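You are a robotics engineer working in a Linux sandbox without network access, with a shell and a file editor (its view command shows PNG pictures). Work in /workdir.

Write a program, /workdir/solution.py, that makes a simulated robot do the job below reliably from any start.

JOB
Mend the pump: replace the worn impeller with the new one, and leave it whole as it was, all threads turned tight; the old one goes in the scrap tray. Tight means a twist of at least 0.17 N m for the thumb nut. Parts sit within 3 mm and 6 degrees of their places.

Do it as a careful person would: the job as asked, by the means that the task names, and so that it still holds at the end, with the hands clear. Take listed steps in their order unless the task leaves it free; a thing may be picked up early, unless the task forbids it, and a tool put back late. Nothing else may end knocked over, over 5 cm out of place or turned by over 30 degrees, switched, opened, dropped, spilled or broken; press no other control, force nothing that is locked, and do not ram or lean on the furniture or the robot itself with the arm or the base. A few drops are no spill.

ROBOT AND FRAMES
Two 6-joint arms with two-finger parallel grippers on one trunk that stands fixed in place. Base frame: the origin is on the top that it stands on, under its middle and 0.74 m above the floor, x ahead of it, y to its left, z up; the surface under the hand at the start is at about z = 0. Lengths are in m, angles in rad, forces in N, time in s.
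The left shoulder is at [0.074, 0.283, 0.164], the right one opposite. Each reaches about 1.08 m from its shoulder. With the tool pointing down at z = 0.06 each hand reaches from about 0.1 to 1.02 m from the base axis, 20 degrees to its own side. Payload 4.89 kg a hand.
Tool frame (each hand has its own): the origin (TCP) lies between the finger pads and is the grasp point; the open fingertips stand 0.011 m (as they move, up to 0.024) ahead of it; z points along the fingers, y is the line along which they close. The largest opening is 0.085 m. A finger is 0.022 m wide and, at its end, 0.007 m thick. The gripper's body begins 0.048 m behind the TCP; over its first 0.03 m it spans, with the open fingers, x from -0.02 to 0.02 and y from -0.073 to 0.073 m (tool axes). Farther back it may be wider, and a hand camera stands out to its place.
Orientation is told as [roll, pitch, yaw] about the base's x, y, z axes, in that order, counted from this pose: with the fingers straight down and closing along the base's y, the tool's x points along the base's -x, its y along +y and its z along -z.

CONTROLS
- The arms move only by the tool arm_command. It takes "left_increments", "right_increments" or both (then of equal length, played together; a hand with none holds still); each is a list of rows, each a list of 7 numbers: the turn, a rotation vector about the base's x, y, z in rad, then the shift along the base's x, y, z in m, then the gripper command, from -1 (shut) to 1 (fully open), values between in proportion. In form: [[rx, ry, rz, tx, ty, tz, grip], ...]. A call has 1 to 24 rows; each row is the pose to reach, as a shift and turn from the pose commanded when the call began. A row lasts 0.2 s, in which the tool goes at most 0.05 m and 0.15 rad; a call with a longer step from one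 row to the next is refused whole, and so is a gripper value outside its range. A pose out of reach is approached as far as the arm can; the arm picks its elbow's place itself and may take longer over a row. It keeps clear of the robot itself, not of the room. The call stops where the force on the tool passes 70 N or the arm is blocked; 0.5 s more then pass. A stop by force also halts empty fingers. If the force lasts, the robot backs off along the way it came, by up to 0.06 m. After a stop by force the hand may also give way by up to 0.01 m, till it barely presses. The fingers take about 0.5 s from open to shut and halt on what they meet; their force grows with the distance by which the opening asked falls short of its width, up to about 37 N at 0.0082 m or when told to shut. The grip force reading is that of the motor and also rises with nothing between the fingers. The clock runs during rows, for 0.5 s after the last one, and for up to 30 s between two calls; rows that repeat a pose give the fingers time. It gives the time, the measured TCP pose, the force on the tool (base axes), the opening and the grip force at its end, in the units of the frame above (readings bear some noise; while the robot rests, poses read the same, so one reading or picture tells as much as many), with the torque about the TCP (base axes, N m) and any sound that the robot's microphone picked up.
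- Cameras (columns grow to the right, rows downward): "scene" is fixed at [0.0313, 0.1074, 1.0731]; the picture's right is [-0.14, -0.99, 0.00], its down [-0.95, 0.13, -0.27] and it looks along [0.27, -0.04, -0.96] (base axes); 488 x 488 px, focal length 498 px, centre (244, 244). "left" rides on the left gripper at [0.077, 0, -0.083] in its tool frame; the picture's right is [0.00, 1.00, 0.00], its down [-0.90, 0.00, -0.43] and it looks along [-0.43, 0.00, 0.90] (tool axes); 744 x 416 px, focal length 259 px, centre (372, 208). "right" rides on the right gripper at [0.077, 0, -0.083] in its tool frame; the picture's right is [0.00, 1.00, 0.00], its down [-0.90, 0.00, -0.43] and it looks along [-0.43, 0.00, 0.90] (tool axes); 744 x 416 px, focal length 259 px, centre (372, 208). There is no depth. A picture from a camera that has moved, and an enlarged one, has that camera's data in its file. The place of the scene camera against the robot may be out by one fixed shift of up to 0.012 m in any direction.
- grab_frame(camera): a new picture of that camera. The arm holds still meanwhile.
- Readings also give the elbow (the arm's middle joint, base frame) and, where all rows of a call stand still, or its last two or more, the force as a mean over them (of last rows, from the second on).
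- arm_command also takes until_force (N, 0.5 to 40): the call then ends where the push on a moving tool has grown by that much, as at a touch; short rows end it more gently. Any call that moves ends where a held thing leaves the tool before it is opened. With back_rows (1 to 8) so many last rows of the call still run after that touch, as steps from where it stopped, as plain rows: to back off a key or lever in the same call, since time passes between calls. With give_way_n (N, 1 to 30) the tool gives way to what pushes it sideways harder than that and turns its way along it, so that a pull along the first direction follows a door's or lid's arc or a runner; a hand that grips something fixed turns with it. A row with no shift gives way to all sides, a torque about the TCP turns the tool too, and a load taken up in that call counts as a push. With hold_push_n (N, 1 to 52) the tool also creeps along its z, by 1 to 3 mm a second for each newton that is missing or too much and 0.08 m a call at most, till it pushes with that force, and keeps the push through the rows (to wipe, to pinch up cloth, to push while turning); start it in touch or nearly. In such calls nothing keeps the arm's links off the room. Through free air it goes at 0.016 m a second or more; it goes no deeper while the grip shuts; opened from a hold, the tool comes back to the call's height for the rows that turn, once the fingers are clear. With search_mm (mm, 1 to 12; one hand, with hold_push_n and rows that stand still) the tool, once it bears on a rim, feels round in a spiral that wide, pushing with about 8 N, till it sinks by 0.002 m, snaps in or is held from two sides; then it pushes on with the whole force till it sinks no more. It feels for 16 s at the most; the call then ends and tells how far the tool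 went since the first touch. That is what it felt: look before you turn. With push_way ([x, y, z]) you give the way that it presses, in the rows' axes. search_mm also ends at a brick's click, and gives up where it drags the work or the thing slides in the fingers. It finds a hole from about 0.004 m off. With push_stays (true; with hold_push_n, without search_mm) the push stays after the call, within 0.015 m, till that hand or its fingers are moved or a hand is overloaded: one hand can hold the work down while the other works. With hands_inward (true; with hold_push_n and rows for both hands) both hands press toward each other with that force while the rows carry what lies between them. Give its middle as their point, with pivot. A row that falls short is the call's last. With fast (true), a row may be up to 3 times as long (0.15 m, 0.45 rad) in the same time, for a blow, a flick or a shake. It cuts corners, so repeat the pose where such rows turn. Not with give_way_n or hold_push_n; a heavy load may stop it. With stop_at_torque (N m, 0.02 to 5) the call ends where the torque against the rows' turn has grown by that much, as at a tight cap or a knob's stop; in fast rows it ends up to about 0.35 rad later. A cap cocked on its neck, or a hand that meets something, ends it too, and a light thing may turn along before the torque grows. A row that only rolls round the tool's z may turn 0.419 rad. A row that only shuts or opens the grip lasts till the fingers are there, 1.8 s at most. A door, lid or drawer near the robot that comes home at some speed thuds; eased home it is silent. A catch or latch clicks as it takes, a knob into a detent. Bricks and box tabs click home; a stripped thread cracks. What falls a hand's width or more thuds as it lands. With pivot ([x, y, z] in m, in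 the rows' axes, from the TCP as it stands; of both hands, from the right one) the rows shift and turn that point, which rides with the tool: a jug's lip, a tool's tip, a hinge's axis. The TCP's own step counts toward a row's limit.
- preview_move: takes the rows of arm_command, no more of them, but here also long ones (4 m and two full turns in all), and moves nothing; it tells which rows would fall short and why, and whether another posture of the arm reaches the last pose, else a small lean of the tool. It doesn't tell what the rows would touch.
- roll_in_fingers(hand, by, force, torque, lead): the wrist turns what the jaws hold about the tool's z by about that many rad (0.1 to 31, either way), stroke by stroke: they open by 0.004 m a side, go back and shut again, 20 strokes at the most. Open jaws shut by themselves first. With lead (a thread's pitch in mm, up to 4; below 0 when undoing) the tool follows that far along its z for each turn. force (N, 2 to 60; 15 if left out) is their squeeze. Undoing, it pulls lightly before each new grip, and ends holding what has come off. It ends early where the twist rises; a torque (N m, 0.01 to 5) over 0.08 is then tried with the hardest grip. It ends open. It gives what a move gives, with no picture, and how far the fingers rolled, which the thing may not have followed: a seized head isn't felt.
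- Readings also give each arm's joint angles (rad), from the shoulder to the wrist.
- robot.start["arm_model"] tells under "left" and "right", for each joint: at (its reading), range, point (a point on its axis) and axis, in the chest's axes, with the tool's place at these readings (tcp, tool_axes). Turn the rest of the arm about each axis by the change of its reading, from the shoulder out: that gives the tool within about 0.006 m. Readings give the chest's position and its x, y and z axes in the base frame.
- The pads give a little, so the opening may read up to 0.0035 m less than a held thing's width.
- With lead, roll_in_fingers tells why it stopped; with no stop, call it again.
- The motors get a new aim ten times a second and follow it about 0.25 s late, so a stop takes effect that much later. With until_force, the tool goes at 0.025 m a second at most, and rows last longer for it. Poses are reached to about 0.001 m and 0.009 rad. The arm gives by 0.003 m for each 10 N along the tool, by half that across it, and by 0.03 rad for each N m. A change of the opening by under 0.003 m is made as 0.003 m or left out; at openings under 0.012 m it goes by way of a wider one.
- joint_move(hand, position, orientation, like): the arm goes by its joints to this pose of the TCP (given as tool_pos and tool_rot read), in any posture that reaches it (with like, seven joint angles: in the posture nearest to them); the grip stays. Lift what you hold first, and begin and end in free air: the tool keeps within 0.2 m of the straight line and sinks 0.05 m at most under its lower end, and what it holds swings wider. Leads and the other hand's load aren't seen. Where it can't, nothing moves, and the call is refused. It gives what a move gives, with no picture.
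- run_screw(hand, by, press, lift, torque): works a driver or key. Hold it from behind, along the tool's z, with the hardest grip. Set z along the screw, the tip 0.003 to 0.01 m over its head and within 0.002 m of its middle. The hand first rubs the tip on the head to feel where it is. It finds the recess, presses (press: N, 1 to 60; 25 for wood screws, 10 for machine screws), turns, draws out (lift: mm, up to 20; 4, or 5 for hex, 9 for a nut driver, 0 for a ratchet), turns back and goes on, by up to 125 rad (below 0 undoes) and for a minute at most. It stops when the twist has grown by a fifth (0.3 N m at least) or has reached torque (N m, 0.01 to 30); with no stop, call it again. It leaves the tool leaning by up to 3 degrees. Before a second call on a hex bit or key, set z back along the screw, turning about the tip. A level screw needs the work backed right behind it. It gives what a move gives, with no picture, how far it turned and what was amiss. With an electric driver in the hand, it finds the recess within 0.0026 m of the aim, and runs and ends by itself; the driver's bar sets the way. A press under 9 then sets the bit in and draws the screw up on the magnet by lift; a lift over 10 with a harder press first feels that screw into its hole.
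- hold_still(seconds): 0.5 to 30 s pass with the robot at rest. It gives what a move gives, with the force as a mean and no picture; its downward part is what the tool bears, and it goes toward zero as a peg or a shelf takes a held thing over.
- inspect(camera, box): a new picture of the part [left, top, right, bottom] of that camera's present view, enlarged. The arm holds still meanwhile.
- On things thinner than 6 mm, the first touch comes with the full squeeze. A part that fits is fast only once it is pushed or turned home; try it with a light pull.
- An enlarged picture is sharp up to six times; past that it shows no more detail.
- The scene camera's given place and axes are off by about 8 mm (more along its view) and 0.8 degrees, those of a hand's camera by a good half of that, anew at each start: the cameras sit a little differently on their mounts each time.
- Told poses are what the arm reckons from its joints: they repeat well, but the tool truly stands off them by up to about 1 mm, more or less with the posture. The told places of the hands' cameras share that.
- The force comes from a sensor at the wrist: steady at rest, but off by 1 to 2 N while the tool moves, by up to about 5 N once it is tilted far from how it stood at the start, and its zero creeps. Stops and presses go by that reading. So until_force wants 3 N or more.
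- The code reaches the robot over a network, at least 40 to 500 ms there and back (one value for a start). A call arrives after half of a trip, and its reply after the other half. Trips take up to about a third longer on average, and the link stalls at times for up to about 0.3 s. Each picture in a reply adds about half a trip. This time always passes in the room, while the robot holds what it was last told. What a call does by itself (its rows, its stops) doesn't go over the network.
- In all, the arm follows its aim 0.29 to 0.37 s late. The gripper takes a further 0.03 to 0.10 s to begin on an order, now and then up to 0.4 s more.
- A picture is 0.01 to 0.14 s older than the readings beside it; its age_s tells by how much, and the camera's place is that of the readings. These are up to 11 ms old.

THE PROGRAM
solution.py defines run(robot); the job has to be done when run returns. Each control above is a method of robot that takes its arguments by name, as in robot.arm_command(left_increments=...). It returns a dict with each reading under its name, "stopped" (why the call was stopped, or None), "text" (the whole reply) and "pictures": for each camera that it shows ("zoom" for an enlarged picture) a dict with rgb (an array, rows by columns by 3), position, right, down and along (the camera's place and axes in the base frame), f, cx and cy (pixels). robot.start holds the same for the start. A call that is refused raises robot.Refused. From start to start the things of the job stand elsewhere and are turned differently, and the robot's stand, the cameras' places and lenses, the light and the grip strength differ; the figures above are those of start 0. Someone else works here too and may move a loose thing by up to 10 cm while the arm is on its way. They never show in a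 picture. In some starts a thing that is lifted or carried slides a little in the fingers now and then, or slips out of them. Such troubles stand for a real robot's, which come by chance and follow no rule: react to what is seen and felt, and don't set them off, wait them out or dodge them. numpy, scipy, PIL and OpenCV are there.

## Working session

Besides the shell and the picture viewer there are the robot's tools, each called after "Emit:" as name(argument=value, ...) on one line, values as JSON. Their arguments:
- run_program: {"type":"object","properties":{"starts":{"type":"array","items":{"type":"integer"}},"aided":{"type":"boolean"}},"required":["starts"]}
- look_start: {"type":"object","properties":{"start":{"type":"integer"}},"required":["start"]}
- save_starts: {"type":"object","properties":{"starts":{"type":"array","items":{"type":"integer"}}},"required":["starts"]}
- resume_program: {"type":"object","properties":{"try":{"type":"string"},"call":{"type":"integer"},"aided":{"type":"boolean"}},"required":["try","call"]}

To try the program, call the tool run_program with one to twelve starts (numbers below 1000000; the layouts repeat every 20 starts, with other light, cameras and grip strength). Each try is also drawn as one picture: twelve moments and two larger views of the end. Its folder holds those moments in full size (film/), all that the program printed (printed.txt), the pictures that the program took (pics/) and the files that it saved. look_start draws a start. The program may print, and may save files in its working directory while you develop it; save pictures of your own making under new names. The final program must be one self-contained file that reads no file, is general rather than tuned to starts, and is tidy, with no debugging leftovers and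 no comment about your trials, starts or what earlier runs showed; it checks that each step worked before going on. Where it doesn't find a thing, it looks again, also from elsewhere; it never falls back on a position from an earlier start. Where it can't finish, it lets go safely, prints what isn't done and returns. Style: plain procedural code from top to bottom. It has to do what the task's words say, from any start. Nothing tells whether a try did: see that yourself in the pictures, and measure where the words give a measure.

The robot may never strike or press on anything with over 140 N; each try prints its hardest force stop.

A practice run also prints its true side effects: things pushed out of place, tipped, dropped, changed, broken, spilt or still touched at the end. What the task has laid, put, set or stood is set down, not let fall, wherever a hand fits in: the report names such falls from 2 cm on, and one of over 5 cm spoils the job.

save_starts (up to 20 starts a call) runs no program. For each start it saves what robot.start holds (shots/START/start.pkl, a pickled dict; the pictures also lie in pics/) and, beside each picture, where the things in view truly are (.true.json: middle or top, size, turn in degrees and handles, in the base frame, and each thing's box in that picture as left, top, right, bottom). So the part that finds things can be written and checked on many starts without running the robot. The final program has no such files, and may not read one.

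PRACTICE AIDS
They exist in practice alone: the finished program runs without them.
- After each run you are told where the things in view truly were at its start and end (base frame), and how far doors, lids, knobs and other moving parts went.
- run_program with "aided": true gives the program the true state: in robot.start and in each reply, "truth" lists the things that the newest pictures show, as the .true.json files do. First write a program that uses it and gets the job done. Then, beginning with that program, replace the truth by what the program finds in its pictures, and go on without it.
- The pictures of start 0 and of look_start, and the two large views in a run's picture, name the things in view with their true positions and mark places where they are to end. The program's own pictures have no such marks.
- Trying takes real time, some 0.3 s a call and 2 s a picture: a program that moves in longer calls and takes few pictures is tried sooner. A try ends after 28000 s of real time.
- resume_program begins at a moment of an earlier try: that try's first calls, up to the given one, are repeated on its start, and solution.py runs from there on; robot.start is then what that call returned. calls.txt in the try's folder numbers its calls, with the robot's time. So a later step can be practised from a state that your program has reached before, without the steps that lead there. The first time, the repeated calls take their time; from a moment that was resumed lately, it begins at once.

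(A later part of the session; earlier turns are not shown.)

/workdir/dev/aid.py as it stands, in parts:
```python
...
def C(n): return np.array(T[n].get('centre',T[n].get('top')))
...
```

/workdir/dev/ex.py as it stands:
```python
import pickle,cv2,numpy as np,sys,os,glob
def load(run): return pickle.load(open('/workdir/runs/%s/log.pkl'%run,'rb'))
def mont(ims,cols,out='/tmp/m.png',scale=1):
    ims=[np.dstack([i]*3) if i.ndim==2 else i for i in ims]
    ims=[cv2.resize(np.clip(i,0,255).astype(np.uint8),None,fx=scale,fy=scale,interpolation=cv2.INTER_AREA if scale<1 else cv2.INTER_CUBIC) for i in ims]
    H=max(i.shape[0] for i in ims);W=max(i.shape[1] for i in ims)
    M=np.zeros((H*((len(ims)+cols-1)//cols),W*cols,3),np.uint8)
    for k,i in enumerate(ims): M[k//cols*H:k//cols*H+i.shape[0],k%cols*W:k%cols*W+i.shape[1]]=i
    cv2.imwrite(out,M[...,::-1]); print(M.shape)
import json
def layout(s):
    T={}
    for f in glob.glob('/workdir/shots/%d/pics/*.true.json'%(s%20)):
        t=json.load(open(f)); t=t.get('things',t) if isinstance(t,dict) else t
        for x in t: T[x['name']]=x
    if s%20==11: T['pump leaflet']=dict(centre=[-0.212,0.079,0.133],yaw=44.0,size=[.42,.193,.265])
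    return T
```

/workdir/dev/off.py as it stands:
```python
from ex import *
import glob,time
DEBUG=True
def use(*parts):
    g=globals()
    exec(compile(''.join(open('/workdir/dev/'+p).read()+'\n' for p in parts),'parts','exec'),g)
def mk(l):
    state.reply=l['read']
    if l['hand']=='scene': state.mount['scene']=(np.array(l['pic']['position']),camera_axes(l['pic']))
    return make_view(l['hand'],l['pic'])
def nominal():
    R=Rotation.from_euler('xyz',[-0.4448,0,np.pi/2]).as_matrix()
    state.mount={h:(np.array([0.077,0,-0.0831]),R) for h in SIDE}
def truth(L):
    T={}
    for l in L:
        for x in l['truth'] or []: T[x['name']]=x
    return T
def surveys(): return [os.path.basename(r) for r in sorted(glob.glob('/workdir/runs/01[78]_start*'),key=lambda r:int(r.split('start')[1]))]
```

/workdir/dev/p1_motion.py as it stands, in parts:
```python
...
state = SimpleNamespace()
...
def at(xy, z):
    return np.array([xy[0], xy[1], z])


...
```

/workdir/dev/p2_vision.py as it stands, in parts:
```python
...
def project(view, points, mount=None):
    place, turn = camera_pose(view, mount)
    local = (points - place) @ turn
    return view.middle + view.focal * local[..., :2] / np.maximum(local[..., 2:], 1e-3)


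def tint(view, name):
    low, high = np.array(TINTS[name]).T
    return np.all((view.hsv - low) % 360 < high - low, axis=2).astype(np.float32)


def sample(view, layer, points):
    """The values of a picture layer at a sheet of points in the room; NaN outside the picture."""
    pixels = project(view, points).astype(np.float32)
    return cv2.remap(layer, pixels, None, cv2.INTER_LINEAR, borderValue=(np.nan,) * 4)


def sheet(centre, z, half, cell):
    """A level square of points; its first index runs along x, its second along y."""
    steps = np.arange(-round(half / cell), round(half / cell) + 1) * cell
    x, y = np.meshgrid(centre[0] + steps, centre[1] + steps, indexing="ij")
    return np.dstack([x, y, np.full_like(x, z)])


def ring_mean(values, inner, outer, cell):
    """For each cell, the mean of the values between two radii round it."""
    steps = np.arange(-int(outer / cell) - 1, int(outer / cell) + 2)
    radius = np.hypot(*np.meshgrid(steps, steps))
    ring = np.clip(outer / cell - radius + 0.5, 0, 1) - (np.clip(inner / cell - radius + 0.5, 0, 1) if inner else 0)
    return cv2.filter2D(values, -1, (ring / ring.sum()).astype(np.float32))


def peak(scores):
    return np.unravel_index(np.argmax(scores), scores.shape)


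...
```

View /tmp/m.png

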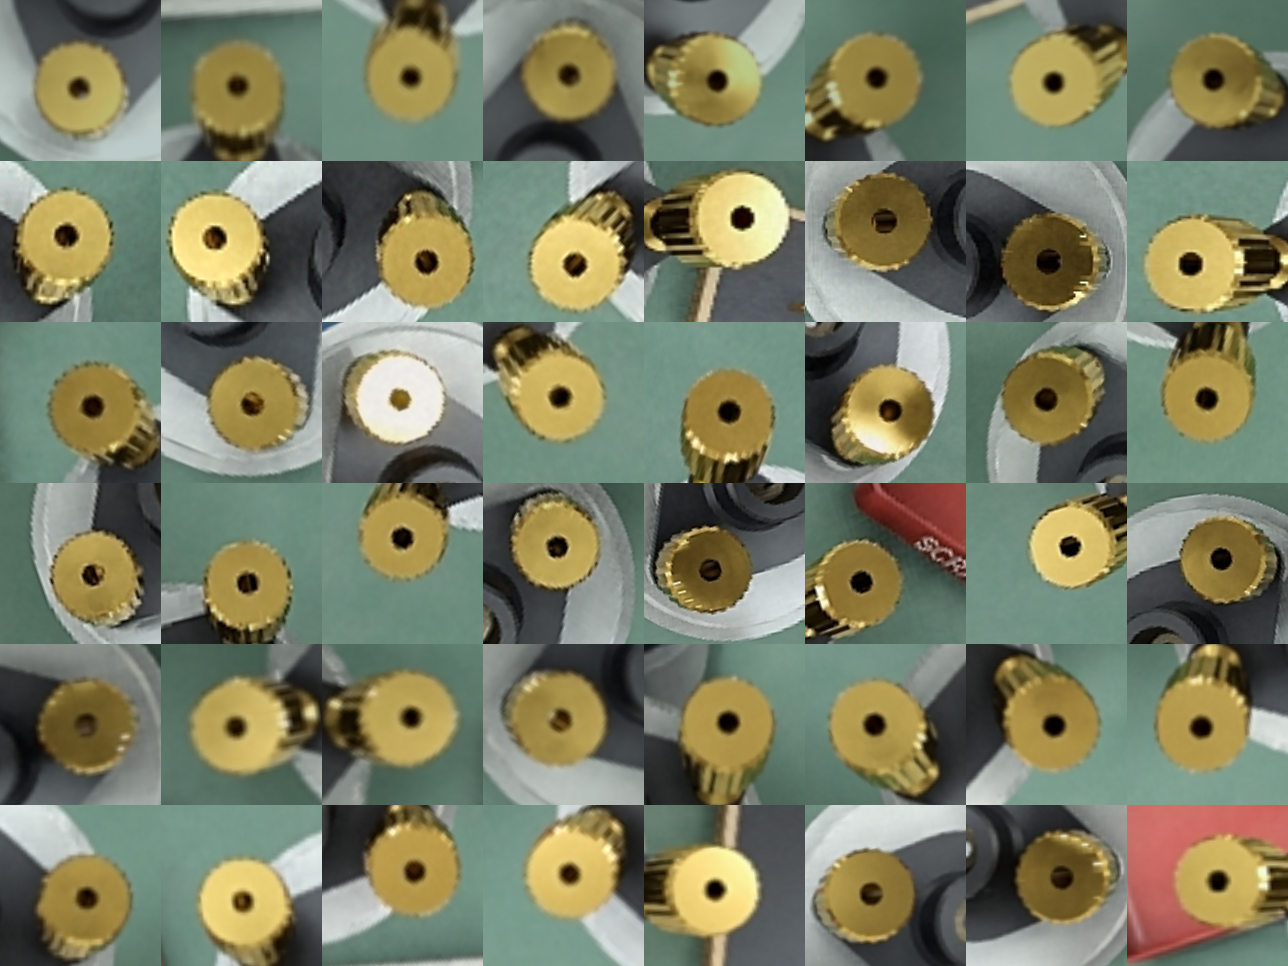

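```bash
cd /workdir/dev; cat > p3_parts.py <<'E'
# ---------------------------------------------------------------- parts seen from close by

# A pattern is a least score and a list of rings: (layer, height, inner radius, outer radius, weight).
NUT = (1.0, [("brass", 0, 0.004, 0.0105, 1), ("brass", 0, 0.016, 0.022, -1),
             ("light", 0, 0.0032, 0.006, 0.5), ("light", 0, 0, 0.0026, -0.5)])


def layer(view, name):
    return np.log(view.hsv[..., 2] + 0.05) if name == "light" else tint(view, name)


def locate(view, pattern, guess, z, reach):
    """The middle of a round part that lies at height z within reach of guess, or None."""
    least, rings = pattern
    layers = {name: layer(view, name) for name, *_ in rings}
    for cell, half in ((0.001, reach), (0.0002, 0.002)):
        points = sheet(guess, z, half, cell)
        scores = np.zeros(points.shape[:2])
        for name, height, inner, outer, weight in rings:
            margin = int(outer / cell) + 2
            values = sample(view, layers[name], sheet(guess, z + height, (len(points) // 2 + margin) * cell, cell))
            scores += weight * ring_mean(np.nan_to_num(values), inner, outer, cell)[margin:-margin, margin:-margin]
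        guess = points[peak(scores)][:2]
    state.score = scores.max()
    return guess if scores.max() > least else None


def fit_mount(hand, sightings, nuts):
    """Correct the camera's mount so that all sightings (view, nut, pixel) of the two nuts agree."""
    offset, turn = state.mount[hand]

    def mount(x):
        return offset + x[:3], turn @ Rotation.from_rotvec(x[3:6]).as_matrix()

    def errors(x):
        misses = [project(view, at(x[6:].reshape(2, 2)[k], NUT_TOP), mount(x)) - pixel for view, k, pixel in sightings]
        return np.concatenate([*misses, x[:3] * 40, x[3:6] * 10])

    fit = optimize.least_squares(errors, np.r_[np.zeros(6), np.ravel(nuts)], loss="soft_l1", f_scale=0.3, x_scale=0.01)
    state.mount[hand] = mount(fit.x)
    state.fit=fit
    return fit.x[6:].reshape(2, 2), np.median(np.abs(fit.fun[:-6]))
NUT_TOP=0.180
E
cat > t7.py <<'E'
import off
off.use('p1_motion.py','p2_vision.py','p3_parts.py')
from off import *
def cal(L,verbose=False):
    nominal(); S=[]; C=[l for l in L if l['tag']=='cal']; h=C[0]['hand']
    N=[np.array(x['centre'][:2]) for x in C[0]['truth'] if x['name']=='thumb nut']; sc=[]
    for l in C:
        v=mk(l)
        for k,n in enumerate(N):
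            p=locate(v,NUT,n,0.18,0.03); sc.append(round(state.score,1))
            if p is not None: S.append((v,k,project(v,at(p,0.18))))
    nuts,e=fit_mount(h,S,N)
    if verbose: print(h,len(S),'err',np.round((nuts-N).ravel()*1000,1),'gap',round(np.linalg.norm(nuts[0]-nuts[1])*1000,2),'res',round(e,2),round(np.abs(state.fit.fun).max(),2),np.round(state.fit.x[:6]*1000,1)); print('   ',np.array(sc))
    return h,nuts
if __name__=='__main__':
  for r in ['014_start3','014_start4','014_start5','014_start6','014_start8','014_start9','014_start12','014_start16','012_start5']:
    L=load(r); h,nuts=cal(L,True)
    for l in L:
        if l['tag']=='over_nut':
            v=mk(l); out=[]
            for x in l['truth']:
                if x['name']=='thumb nut' and x['centre'][2]>0.1:
                    p=locate(v,NUT,x['centre'],x['foot_top_z'][1],0.03); out.append((None if p is None else np.round((p-x['centre'][:2])*1000,1),round(state.score,1)))
            print('    over',out)
E
python t7.py
```

```text
left 16 err [-0.3  0.1  0.1 -0.7] gap 71.66 res 0.17 0.64 [-2.8 -0.6  1.7  0.8  0.5 -1.4]
    [1.4 1.3 1.3 1.3 1.4 1.4 1.4 1.4 1.4 1.5 1.7 1.6 1.6 1.6 1.5 1.5]
    over [(array([-0.2,  0.4]), np.float64(1.5)), (array([ 0.2, -0.6]), np.float64(1.5))]
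    over [(None, np.float64(0.4)), (array([-0.2,  0.6]), np.float64(1.5))]
left 15 err [-0.3  0.2  0.2  0.3] gap 72.0 res 0.13 0.85 [-3.3 -5.2  7.1  5.2  0.5  0.1]
    [1.6 1.5 1.5 1.6 1.6 1.5 1.4 0.3 1.4 1.4 1.4 1.7 1.6 1.8 1.4 2. ]
    over [(array([-0.2,  0. ]), np.float64(1.7)), (None, np.float64(0.7))]
    over [(array([-0.4, -0.4]), np.float64(1.7)), (array([ 0.4, -0.2]), np.float64(1.8))]
right 16 err [-0.4 -0.  -0.1 -0.1] gap 71.85 res 0.12 0.54 [-1.5  4.  13.5 -0.4 -3.8  3.2]
    [1.2 1.5 1.5 1.4 1.6 1.5 1.5 1.5 1.8 1.7 1.7 1.7 1.7 1.7 1.6 1.8]
    over [(array([-0.2,  0. ]), np.float64(1.6)), (array([0.2, 0. ]), np.float64(1.8))]
    over [(array([-0.4, -0.6]), np.float64(1.6)), (array([-0.4, -0.2]), np.float64(1.6))]
left 12 err [ 0.4 -0.7  0.  -1.1] gap 71.97 res 0.13 0.41 [-2.6 -0.8  5.4 -2.3  5.1 -0.4]
    [1.3 1.4 0.3 1.4 1.5 1.4 1.4 0.3 1.6 1.5 1.6 0.4 1.6 1.7 0.3 1.8]
    over [(array([ 0.2, -0.8]), np.float64(1.6)), (array([-0.2, -1.4]), np.float64(1.6))]
    over [(array([ 0.6, -0.8]), np.float64(1.6)), (array([ 0.2, -0.6]), np.float64(1.6))]
right 15 err [1.1 0.9 0.3 0.3] gap 71.92 res 0.18 0.69 [-1.   2.1  1.9 -8.6 -6.4  0.3]
    [1.5 1.4 1.7 1.6 0.4 1.6 1.6 1.6 1.7 1.5 1.6 1.9 1.6 1.7 1.7 1.6]
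    over [(array([1.4, 1. ]), np.float64(1.7)), (array([0.6, 0.8]), np.float64(1.4))]
    over [(array([1.4, 0.2]), np.float64(1.5)), (array([ 0.2, -0.2]), np.float64(1.8))]
left 16 err [ 0.2 -0.5  0.2  0.1] gap 72.04 res 0.1 0.48 [-0.3  1.3 -7.5 -5.3  1.2  4. ]
    [1.5 1.6 1.6 1.7 1.7 1.7 1.5 1.4 1.4 1.7 1.8 1.5 1.7 1.8 1.7 1.7]
    over [(array([ 0. , -0.2]), np.float64(1.7)), (array([-0.2,  0. ]), np.float64(1.6))]
    over [(array([ 0.4, -0.8]), np.float64(1.8)), (array([ 0.2, -0.2]), np.float64(1.7))]
right 16 err [-0.1 -0.2  0.4 -0.5] gap 71.89 res 0.15 0.92 [ -2.9  -1.1   5.1   1.6   3.2 -10.3]
    [1.2 1.4 1.4 1.4 1.5 1.3 1.4 1.3 1.7 1.6 1.6 1.5 1.7 1.6 1.5 1.7]
    over [(array([-0.4,  0. ]), np.float64(1.6)), (array([ 0.2, -0.4]), np.float64(1.6))]
    over [(array([-0.2,  1. ]), np.float64(1.4)), (array([0.6, 0. ]), np.float64(1.6))]
left 14 err [-0.2  0.6  0.2 -0.5] gap 72.34 res 0.14 0.45 [ -2.5   3.2   1.4  -8.7 -12.1   3. ]
    [1.5 1.4 0.8 1.3 1.4 1.4 1.5 0.3 1.6 1.4 1.3 1.8 1.4 1.5 1.4 1.7]
    over [(array([-0.4,  0.4]), np.float64(1.6)), (array([ 0.4, -0.8]), np.float64(1.6))]
    over [(array([0.6, 1. ]), np.float64(1.7)), (array([ 0.6, -0.2]), np.float64(1.6))]
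right 12 err [-0.3 -0.2  0.9 -0.4] gap 72.34 res 0.08 0.52 [-0.7  3.3 12.9 -2.9  0.1 -5.3]
    [1.6 1.6 1.5 1.5 1.4 1.5 1.7 1.8 1.8 1.9 1.8 1.5]
    over [(array([ 0.4, -0.2]), np.float64(1.7)), (None, np.float64(0.6))]
    over [(array([-0.2, -0.2]), np.float64(1.8))]
```

```bash
cd /workdir/dev; cat > t8.py <<'E'
from t7 import *
def rect(v,c,z,half,n=300): return np.nan_to_num(sample(v,v.image,sheet(c,z,half,2*half/n)))
I=[]
for r in ['017_start21','017_start25','017_start28','018_start31']:
    L=load(r); nominal(); c=truth(L)['pump strainer']['centre']
    for l in L:
        if l['tag']=='strainer': v=mk(l); I.append(rect(v,c,0.188,0.08,240))
    for l in L:
        if l['tag']=='strainer': v=mk(l); I.append(rect(v,c,0.099,0.1,240))
mont(I,8)
L=load('012_start5'); cal(L); I=[]
for l in L:
    v=mk(l); T=truth([l]); t=l['tag']
    if v.focal>300: continue
    if t in('cover','cover_held','cover_parked'): x=T['pump cover']; I.append(rect(v,x['centre'],x['foot_top_z'][0]+0.004,0.06,480))
    if t in('worn','bare','new_in'): I.append(rect(v,[0.334,0.041],0.15,0.06,480))
    if t in('new','new_held'): x=T['new impeller']; I.append(rect(v,x['centre'],x['foot_top_z'][1],0.04,480))
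    if t in('worn','new_in','new'): print(t,[(k,x['centre'],x['yaw'],x['tilt']) for k,x in T.items() if 'imp' in k or 'roof' in k])
mont(I,4,out='/tmp/m2.png')
E
python t8.py
```

```text
(964, 1928, 3)
worn [('roof cooler pump', [0.296, 0.103, 0.083], 123.0, 0), ('new impeller', [0.328, 0.219, 0.021], 6.0, 0), ('worn impeller', [0.302, 0.107, 0.149], 123.0, 0)]
new [('roof cooler pump', [0.296, 0.103, 0.083], 123.0, 0), ('new impeller', [0.328, 0.219, 0.021], 6.0, 0)]
new_in [('roof cooler pump', [0.293, 0.104, 0.083], 127.0, 0), ('new impeller', [0.298, 0.108, 0.149], 1.0, 0)]
new_in [('roof cooler pump', [0.293, 0.104, 0.083], 127.0, 0), ('new impeller', [0.298, 0.108, 0.149], 1.0, 0)]
(1443, 1924, 3)
```

View /tmp/m.png

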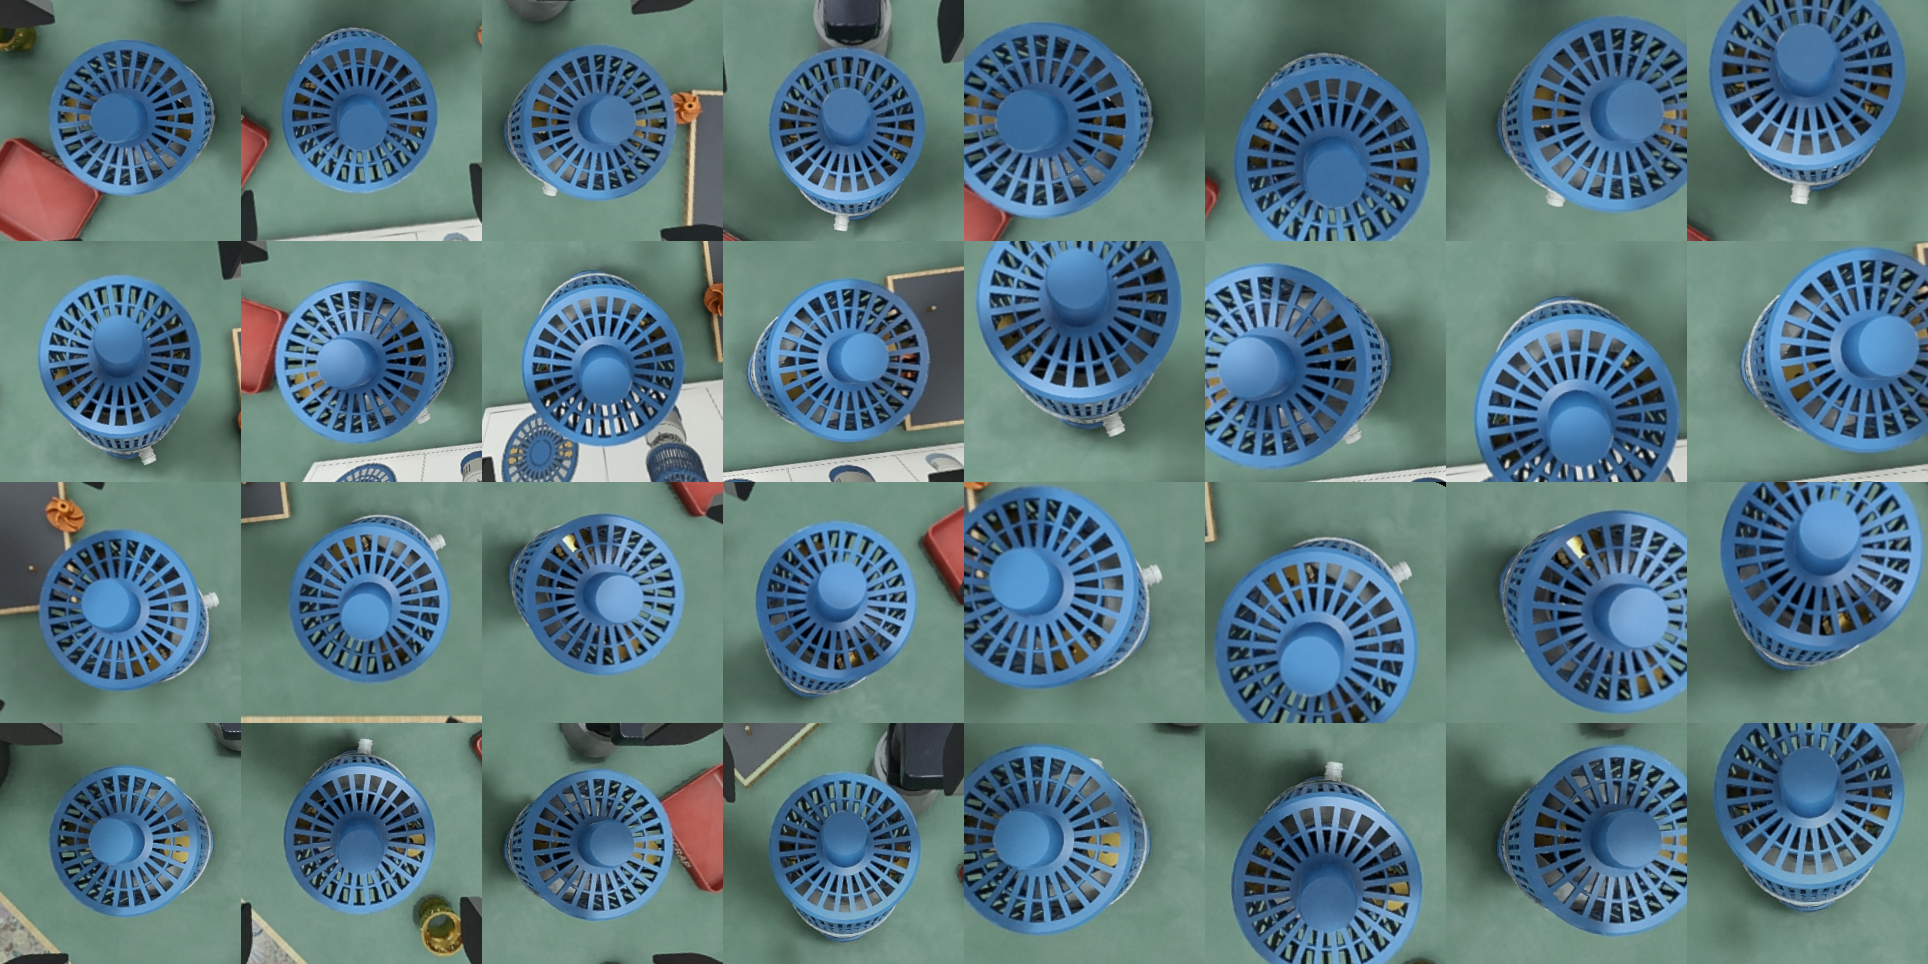

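View /tmp/m2.png

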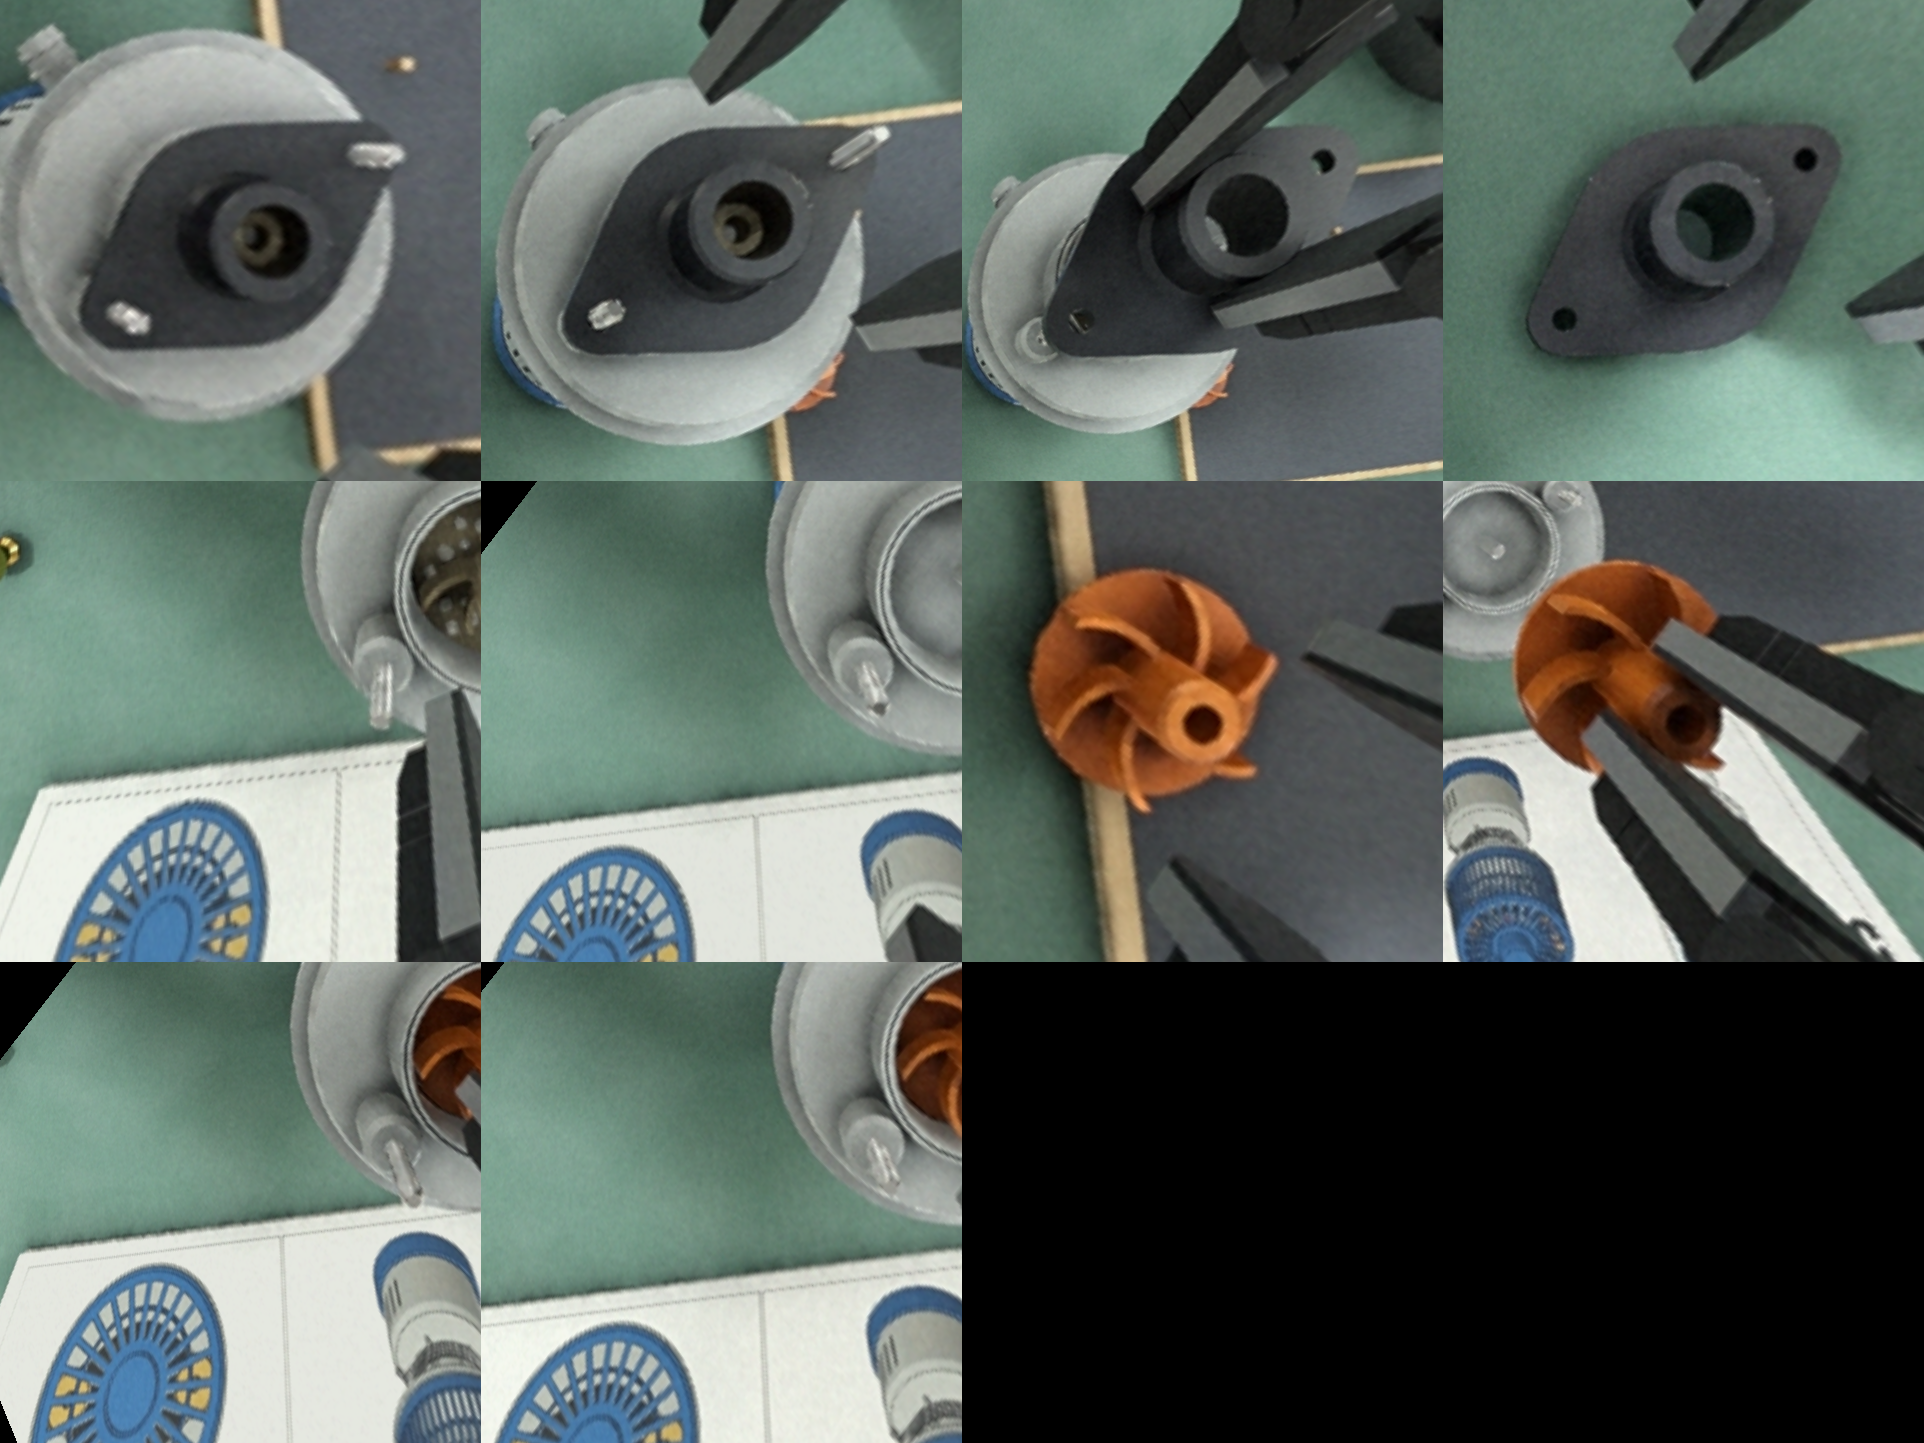

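```bash
cd /workdir/dev; cat > t9.py <<'E'
from t7 import *
np.set_printoptions(linewidth=220,suppress=True)
def prof(v,lay,c,z,rs):
    a=np.linspace(0,2*np.pi,180,endpoint=False)
    P=np.dstack([c[0]+np.outer(rs,np.cos(a)),c[1]+np.outer(rs,np.sin(a)),np.full((len(rs),180),z)])
    return np.nanmean(sample(v,layer(v,lay),P),1)
rs=np.arange(0.036,0.062,0.001); print(np.round(rs*1000))
for r in ['014_start4','014_start8']:
    L=load(r); h,nuts=cal(L); V=[mk(l) for l in L if l['tag']=='strainer']; c=[truth([l])['pump strainer']['centre'] for l in L if l['tag']=='strainer'][0]
    for z in (0.185,0.188,0.191): print(z,np.round(np.mean([prof(v,'blue',c,z,rs) for v in V],0)*100))
    V=[mk(l) for l in L if l['tag']=='cal']
    print('flange',np.round(np.mean([prof(v,'white',nuts.mean(0),0.129,rs) for v in V],0)*100))
    print('flange mat',np.round(np.mean([prof(v,'mat',nuts.mean(0),0.129,rs) for v in V],0)*100))
L=load('012_start5'); cal(L)
rs=np.arange(0.02,0.032,0.0005); print(rs*1000)
for l in L:
    v=mk(l)
    if l['tag'] in('bare','worn'): print(l['tag'],v.focal,np.round(np.exp(prof(v,'light',[0.302,0.107] if l['tag']=='worn' else [0.302,0.107],0.15,rs))*100))
for r in surveys():
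    x=truth(load(r))['new impeller']
    if x['tilt']: print(r,x)
for r in ['008_start1','008_start7','008_start2']:
    print([(l['tag'],l['hand']) for l in load(r)][-8:])
L=load('008_start1')+load('008_start7'); mont([l['pic']['rgb'] for l in L if l['tag'].startswith('imp')][:12],3,scale=0.8)
E
python t9.py
```

```text
[36. 37. 38. 39. 40. 41. 42. 43. 44. 45. 46. 47. 48. 49. 50. 51. 52. 53. 54. 55. 56. 57. 58. 59. 60. 61.]
0.185 [44. 37. 36. 35. 35. 36. 34. 38. 49. 69. 77. 73. 71. 74. 83. 81. 40. 15. 11.  9.  5.  2.  0.  0.  1.  1.]
0.188 [39. 36. 35. 35. 35. 36. 43. 58. 66. 57. 69. 74. 73. 62. 56. 47. 25. 15. 12. 10.  6.  3.  0.  0.  0.  2.]
0.191 [43. 34. 35. 38. 49. 55. 56. 55. 55. 62. 63. 56. 52. 45. 38. 35. 24. 17. 12. 10.  7.  4.  1.  0.  0.  2.]
flange [46. 48. 51. 54. 59. 64. 68. 72. 74. 77. 79. 81. 82. 79. 77. 78. 81. 84. 72. 32.  9.  4.  4.  3.  3.  2.]
flange mat [ 0.  0.  0.  0.  0.  0.  0.  0.  0.  0.  0.  0.  0.  0.  0.  0.  0.  0.  8. 50. 73. 79. 81. 83. 85. 87.]
0.185 [51. 47. 44. 43. 41. 41. 42. 48. 63. 72. 86. 87. 85. 87. 87. 69. 48. 25. 14. 11.  7.  3.  1.  0.  1.  2.]
0.188 [50. 46. 44. 43. 42. 45. 52. 61. 73. 79. 79. 87. 83. 70. 58. 44. 30. 19. 14. 11.  8.  5.  2.  0.  0.  2.]
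0.191 [52. 47. 46. 48. 52. 59. 67. 67. 68. 75. 72. 63. 56. 51. 44. 34. 26. 19. 15. 12.  9.  6.  2.  1.  0.  1.]
flange [41. 45. 48. 50. 53. 56. 60. 62. 64. 68. 72. 75. 76. 73. 72. 73. 76. 80. 62. 28.  8.  3.  3.  3.  2.  2.]
flange mat [ 0.  0.  0.  0.  0.  0.  0.  0.  0.  0.  0.  0.  0.  0.  0.  0.  0.  0. 12. 52. 75. 80. 82. 84. 85. 87.]
[20.  20.5 21.  21.5 22.  22.5 23.  23.5 24.  24.5 25.  25.5 26.  26.5 27.  27.5 28.  28.5 29.  29.5 30.  30.5 31.  31.5]
worn 259.4 [32. 32. 32. 32. 33. 33. 35. 38. 46. 57. 63. 61. 58. 63. 67. 63. 57. 55. 56. 56. 57. 57. 57. 58.]
worn 674.4 [45. 45. 45. 45. 46. 47. 49. 51. 58. 75. 83. 55. 44. 70. 87. 76. 72. 72. 73. 73. 73. 73. 74. 74.]
bare 259.4 [44. 44. 44. 45. 45. 47. 48. 51. 55. 62. 64. 63. 61. 63. 66. 62. 57. 55. 56. 56. 57. 58. 58. 59.]
bare 674.4 [55. 56. 56. 57. 58. 59. 61. 63. 67. 77. 78. 54. 50. 68. 84. 76. 71. 72. 73. 73. 74. 75. 75. 76.]
017_start21 {'name': 'new impeller', 'centre': [0.177, 0.205, 0.017], 'size': [0.044, 0.042, 0.024], 'yaw': -149.0, 'tilt': 15, 'foot_top_z': [-0.002, 0.036]}
017_start27 {'name': 'new impeller', 'centre': [0.195, 0.192, 0.018], 'size': [0.044, 0.042, 0.024], 'yaw': -96.0, 'tilt': 19, 'foot_top_z': [-0.001, 0.037]}
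017_start28 {'name': 'new impeller', 'centre': [0.523, -0.19, 0.02], 'size': [0.044, 0.042, 0.024], 'yaw': -61.0, 'tilt': 27, 'foot_top_z': [-0.003, 0.043]}
018_start32 {'name': 'new impeller', 'centre': [0.249, 0.192, 0.019], 'size': [0.044, 0.042, 0.024], 'yaw': -95.0, 'tilt': 23, 'foot_top_z': [-0.001, 0.039]}
018_start39 {'name': 'new impeller', 'centre': [0.18, 0.206, 0.017], 'size': [0.044, 0.042, 0.024], 'yaw': -151.0, 'tilt': 17, 'foot_top_z': [-0.003, 0.038]}
[('cal', 'left'), ('pulled', 'scene'), ('held', 'left'), ('imp_high', 'left'), ('imp', 'left'), ('impz', 'left'), ('impz', 'left'), ('tray', 'left')]
[('cal', 'left'), ('pulled', 'scene'), ('held', 'left'), ('imp_high', 'left'), ('imp', 'left'), ('impz', 'left'), ('impz', 'left'), ('tray', 'left')]
[('cal', 'left'), ('pulled', 'scene'), ('held', 'left'), ('imp_high', 'left'), ('imp', 'left'), ('impz', 'left'), ('impz', 'left'), ('tray', 'left')]
(999, 1785, 3)
```

View /tmp/m.png

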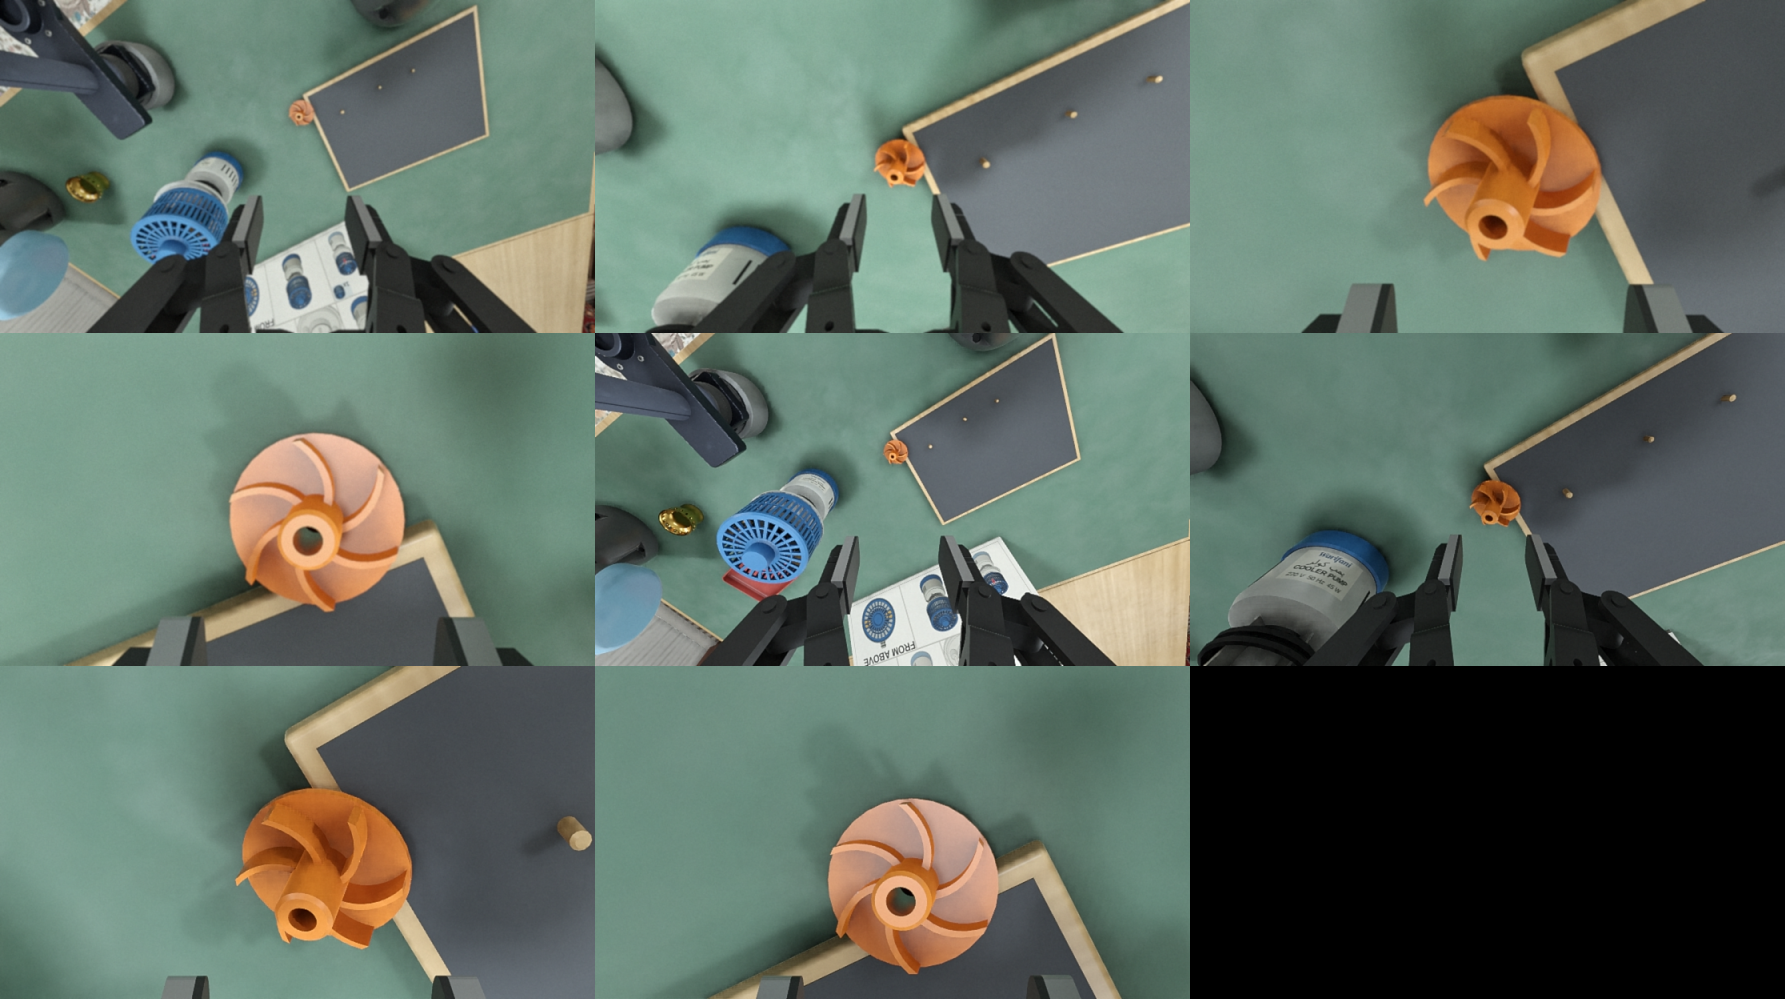

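```bash
cd /workdir; grep -il "fall short" runs/*/printed.txt; grep -h -i "fall short" runs/*/printed.txt | cut -c1-700 | head -6; grep -n "preview" dev/*.py | cut -c1-260; cat runs/015_start6/printed.txt | cut -c1-230 | head -40; cat runs/016_start6/printed.txt | cut -c1-230 | head -30
```

```text
runs/009_start0/printed.txt
{'stopped': None, 'text': "right hand would fall short: row 1, 2 (row 1: the arm would meet the robot's body; short by 0.298 m and 0.0 rad; no clear posture reaches the last pose from here)", 'right hand would fall short': "row 1, 2 (row 1: the arm would meet the robot's body; short by 0.298 m and 0.0 rad; no clear posture reaches the last pose from here)", 'truth': [{'name': 'roof cooler pump', 'centre': [0.213, 0.062, 0.083], 'size': [0.108, 0.121, 0.166], 'yaw': -113.0, 'tilt': 0, 'foot_top_z': [0.0, 0.166]}, {'name': 'new impeller', 'centre': [0.296, 0.264, 0.021], 'size': [0.044, 0.042, 0.024], 'yaw': -8.0, 'tilt': 0, 'foot_top_z': [0.009, 0.033]}, {'name': 'pump cover', 'centre': [0.20
dev/eB.py:16:    print(robot.preview_move(right_increments=[[0,0,0,0,0.3,0,1],[0,0,0,-0.2,0.1,0,1]]))
[0.308 0.035 0.167]
g t 201.7 [0.3081, 0.0347, 0.1941] [0.005, 0.0, 2.777] F [-3.0, -2.6, 0.2] T [-0.02, -0.27, 0.03] o 0.0224 g 38.0  
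s t 205.3 [0.3079, 0.0348, 0.1949] [0.003, 0.005, 2.101] F [-1.2, -1.2, -0.4] T [0.14, -0.16, -0.02] o 0.0224 g 37.5  
   TRUE [('roof cool', [0.337, 0.058, 0.083], -132.0, 0), ('thumb nut', [0.356, 0.089, 0.167], -86.0, 0), ('thumb nut', [0.308, 0.035, 0.168], -132.0, 0)]
g t 212.8 [0.3078, 0.0349, 0.1954] [0.005, 0.002, 2.777] F [-2.1, -2.6, 0.3] T [0.02, -0.12, 0.01] o 0.0227 g 38.1  
s t 216.4 [0.3081, 0.0348, 0.1964] [0.004, 0.0, 2.091] F [-0.9, -1.0, -0.1] T [0.15, -0.11, -0.01] o 0.0227 g 37.7  
   TRUE [('roof cool', [0.337, 0.058, 0.083], -132.0, 0), ('thumb nut', [0.356, 0.089, 0.167], -86.0, 0), ('thumb nut', [0.308, 0.035, 0.168], -171.0, 0)]
g t 223.7 [0.3079, 0.0347, 0.1962] [0.0, 0.005, 2.784] F [-2.2, -2.8, -0.1] T [0.03, -0.16, 0.01] o 0.0227 g 37.5  
s t 227.3 [0.3079, 0.0346, 0.1968] [0.0, 0.007, 2.103] F [-1.1, -0.9, 0.3] T [0.14, -0.15, -0.01] o 0.0227 g 37.6  
   TRUE [('roof cool', [0.337, 0.058, 0.083], -132.0, 0), ('thumb nut', [0.356, 0.089, 0.167], -86.0, 0), ('thumb nut', [0.308, 0.035, 0.169], 150.0, 0)]
g t 234.7 [0.308, 0.0348, 0.197] [0.002, 0.002, 2.773] F [-2.4, -4.0, -0.6] T [0.06, -0.19, 0.03] o 0.0227 g 38.7  
s t 238.3 [0.3078, 0.0348, 0.1973] [0.002, 0.009, 2.096] F [-1.9, -4.7, -0.7] T [0.13, -0.15, -0.02] o 0.0224 g 37.7  
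   TRUE [('roof cool', [0.337, 0.058, 0.083], -132.0, 0), ('thumb nut', [0.356, 0.089, 0.167], -87.0, 0), ('thumb nut', [0.308, 0.035, 0.17], 111.0, 0)]
g t 245.8 [0.3075, 0.0347, 0.1979] [0.003, -0.005, 2.777] F [-2.2, -2.8, 0.5] T [0.04, -0.1, 0.0] o 0.0224 g 37.8  
s t 249.4 [0.3078, 0.0348, 0.1987] [0.002, -0.004, 2.1] F [-4.2, 0.4, 3.2] T [0.17, -0.06, -0.03] o 0.0224 g 38.2  
   TRUE [('roof cool', [0.337, 0.058, 0.083], -132.0, 0), ('thumb nut', [0.356, 0.089, 0.167], -87.0, 0), ('thumb nut', [0.308, 0.035, 0.171], 72.0, 0)]
g t 257.3 [0.3072, 0.0349, 0.199] [0.0, 0.0, 2.771] F [-1.6, -0.8, 0.0] T [0.06, -0.19, 0.01] o 0.0227 g 37.4  
s t 260.9 [0.3074, 0.035, 0.1997] [0.0, 0.0, 2.088] F [-1.2, -0.8, -0.7] T [0.1, -0.1, -0.01] o 0.0227 g 38.0  
   TRUE [('roof cool', [0.337, 0.058, 0.083], -132.0, 0), ('thumb nut', [0.356, 0.089, 0.167], -87.0, 0), ('thumb nut', [0.308, 0.035, 0.171], 34.0, 0)]
g t 268.7 [0.3072, 0.0349, 0.1993] [-0.002, 0.005, 2.779] F [-2.5, -3.9, 0.3] T [0.06, -0.17, 0.01] o 0.0227 g 37.6  
s t 272.3 [0.3075, 0.035, 0.2009] [-0.004, 0.0, 2.095] F [-1.4, -0.6, -0.6] T [0.1, -0.15, 0.0] o 0.0227 g 37.2  
   TRUE [('roof cool', [0.336, 0.058, 0.083], -132.0, 0), ('thumb nut', [0.356, 0.089, 0.167], -87.0, 0), ('thumb nut', [0.308, 0.035, 0.173], -6.0, 0)]
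g t 279.6 [0.3086, 0.0357, 0.2011] [-0.004, 0.002, 2.782] F [-1.0, -1.2, -0.3] T [0.05, -0.14, 0.01] o 0.0224 g 37.9  
s t 283.2 [0.3084, 0.0348, 0.2013] [0.003, 0.002, 2.105] F [-0.9, -0.6, -0.7] T [0.1, -0.16, 0.01] o 0.0224 g 37.8  
   TRUE [('roof cool', [0.336, 0.058, 0.083], -132.0, 0), ('thumb nut', [0.356, 0.089, 0.167], -87.0, 0), ('thumb nut', [0.308, 0.036, 0.172], -45.0, 2)]
free t 284.4 [0.3081, 0.0349, 0.2052] [0.004, 0.002, 2.101] F [-1.0, -0.7, -0.7] T [0.1, -0.16, 0.02] o 0.0224 g 37.5  
   TRUE [('roof cool', [0.336, 0.058, 0.083], -132.0, 0), ('pump cove', [0.332, 0.062, 0.159], -132.0, 0), ('thumb nut', [0.356, 0.089, 0.167], -87.0, 0), ('thumb nut', [0.308, 0.036, 0.176], -45.0, 2)]
.
.
.

g t 280.8 [0.3073, 0.0344, 0.2005] [-0.004, 0.0, 2.779] F [-3.2, -4.7, -0.2] T [0.23, -0.2, 0.01] o 0.0227 g 37.8  
   TRUE [('roof cool', [0.334, 0.057, 0.084], -133.0, 1), ('thumb nut', [0.354, 0.089, 0.167], -87.0, 1), ('thumb nut', [0.306, 0.036, 0.173], -25.0, 1)]
s t 282.6 [0.3092, 0.0361, 0.2005] [-0.004, 0.012, -2.707] F [2.7, 1.5, 0.0] T [0.3, -0.31, -0.14] o 0.0224 g 38.1  
   TRUE [('roof cool', [0.33, 0.074, 0.086], -102.0, 4), ('thumb nut', [0.326, 0.108, 0.172], -57.0, 4), ('thumb nut', [0.31, 0.037, 0.173], 7.0, 4)]
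s t 284.1 [0.3088, 0.0364, 0.2009] [0.002, 0.004, -1.915] F [0.1, 3.3, 0.5] T [0.27, -0.24, -0.13] o 0.0224 g 38.4  
   TRUE [('roof cool', [0.3, 0.085, 0.09], -57.0, 9), ('thumb nut', [0.271, 0.1, 0.176], -12.0, 9), ('thumb nut', [0.31, 0.039, 0.173], 51.0, 9)]
s t 285.6 [0.3091, 0.0366, 0.2012] [0.012, 0.009, -1.11] F [0.6, 3.1, 2.5] T [0.37, -0.43, -0.2] o 0.0227 g 37.8  
   TRUE [('roof cool', [0.269, 0.075, 0.094], -12.0, 15), ('thumb nut', [0.238, 0.055, 0.178], 32.0, 15), ('thumb nut', [0.309, 0.04, 0.174], 97.0, 15)]
s t 287.1 [0.309, 0.0366, 0.2017] [0.016, 0.0, -0.313] F [0.3, 4.4, 3.2] T [0.63, -0.23, -0.3] o 0.024 g 37.4  
   TRUE [('roof cool', [0.251, 0.051, 0.096], 32.0, 21), ('thumb nut', [0.244, 0.003, 0.175], 74.0, 21), ('thumb nut', [0.306, 0.04, 0.174], 141.0, 21)]
s t 288.5 [0.3086, 0.0361, 0.2039] [0.014, -0.004, 0.485] F [-1.8, 1.9, 7.4] T [0.67, 0.15, -0.2] o 0.0253 g 38.0  
   TRUE [('roof cool', [0.248, 0.025, 0.098], 71.0, 29), ('thumb nut', [0.278, -0.029, 0.166], 114.0, 29), ('thumb nut', [0.304, 0.038, 0.176], -176.0, 29)]
s t 290.6 [0.3124, 0.0344, 0.2141] [-0.021, -0.002, 1.299] F [-0.5, -0.5, 2.3] T [0.07, -0.18, 0.03] o 0.0 g 30.8 stopped in row 2 (left hand): the held thing left the tool; the commanded pose is now the measured one 
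   TRUE [('roof cool', [0.255, 0.019, 0.098], 78.0, 33), ('thumb nut', [0.295, -0.034, 0.161], 121.0, 33), ('thumb nut', [0.312, 0.035, 0.173], 147.0, 33)]
s t 292.1 [0.3124, 0.0348, 0.2142] [-0.023, 0.0, 2.103] F [-0.8, -0.1, 2.8] T [0.08, -0.29, 0.01] o 0.0 g 31.0  
   TRUE [('roof cool', [0.254, 0.019, 0.098], 78.0, 33), ('thumb nut', [0.295, -0.034, 0.161], 121.0, 33), ('thumb nut', [0.312, 0.035, 0.173], 153.0, 33)]
.
.
.
```

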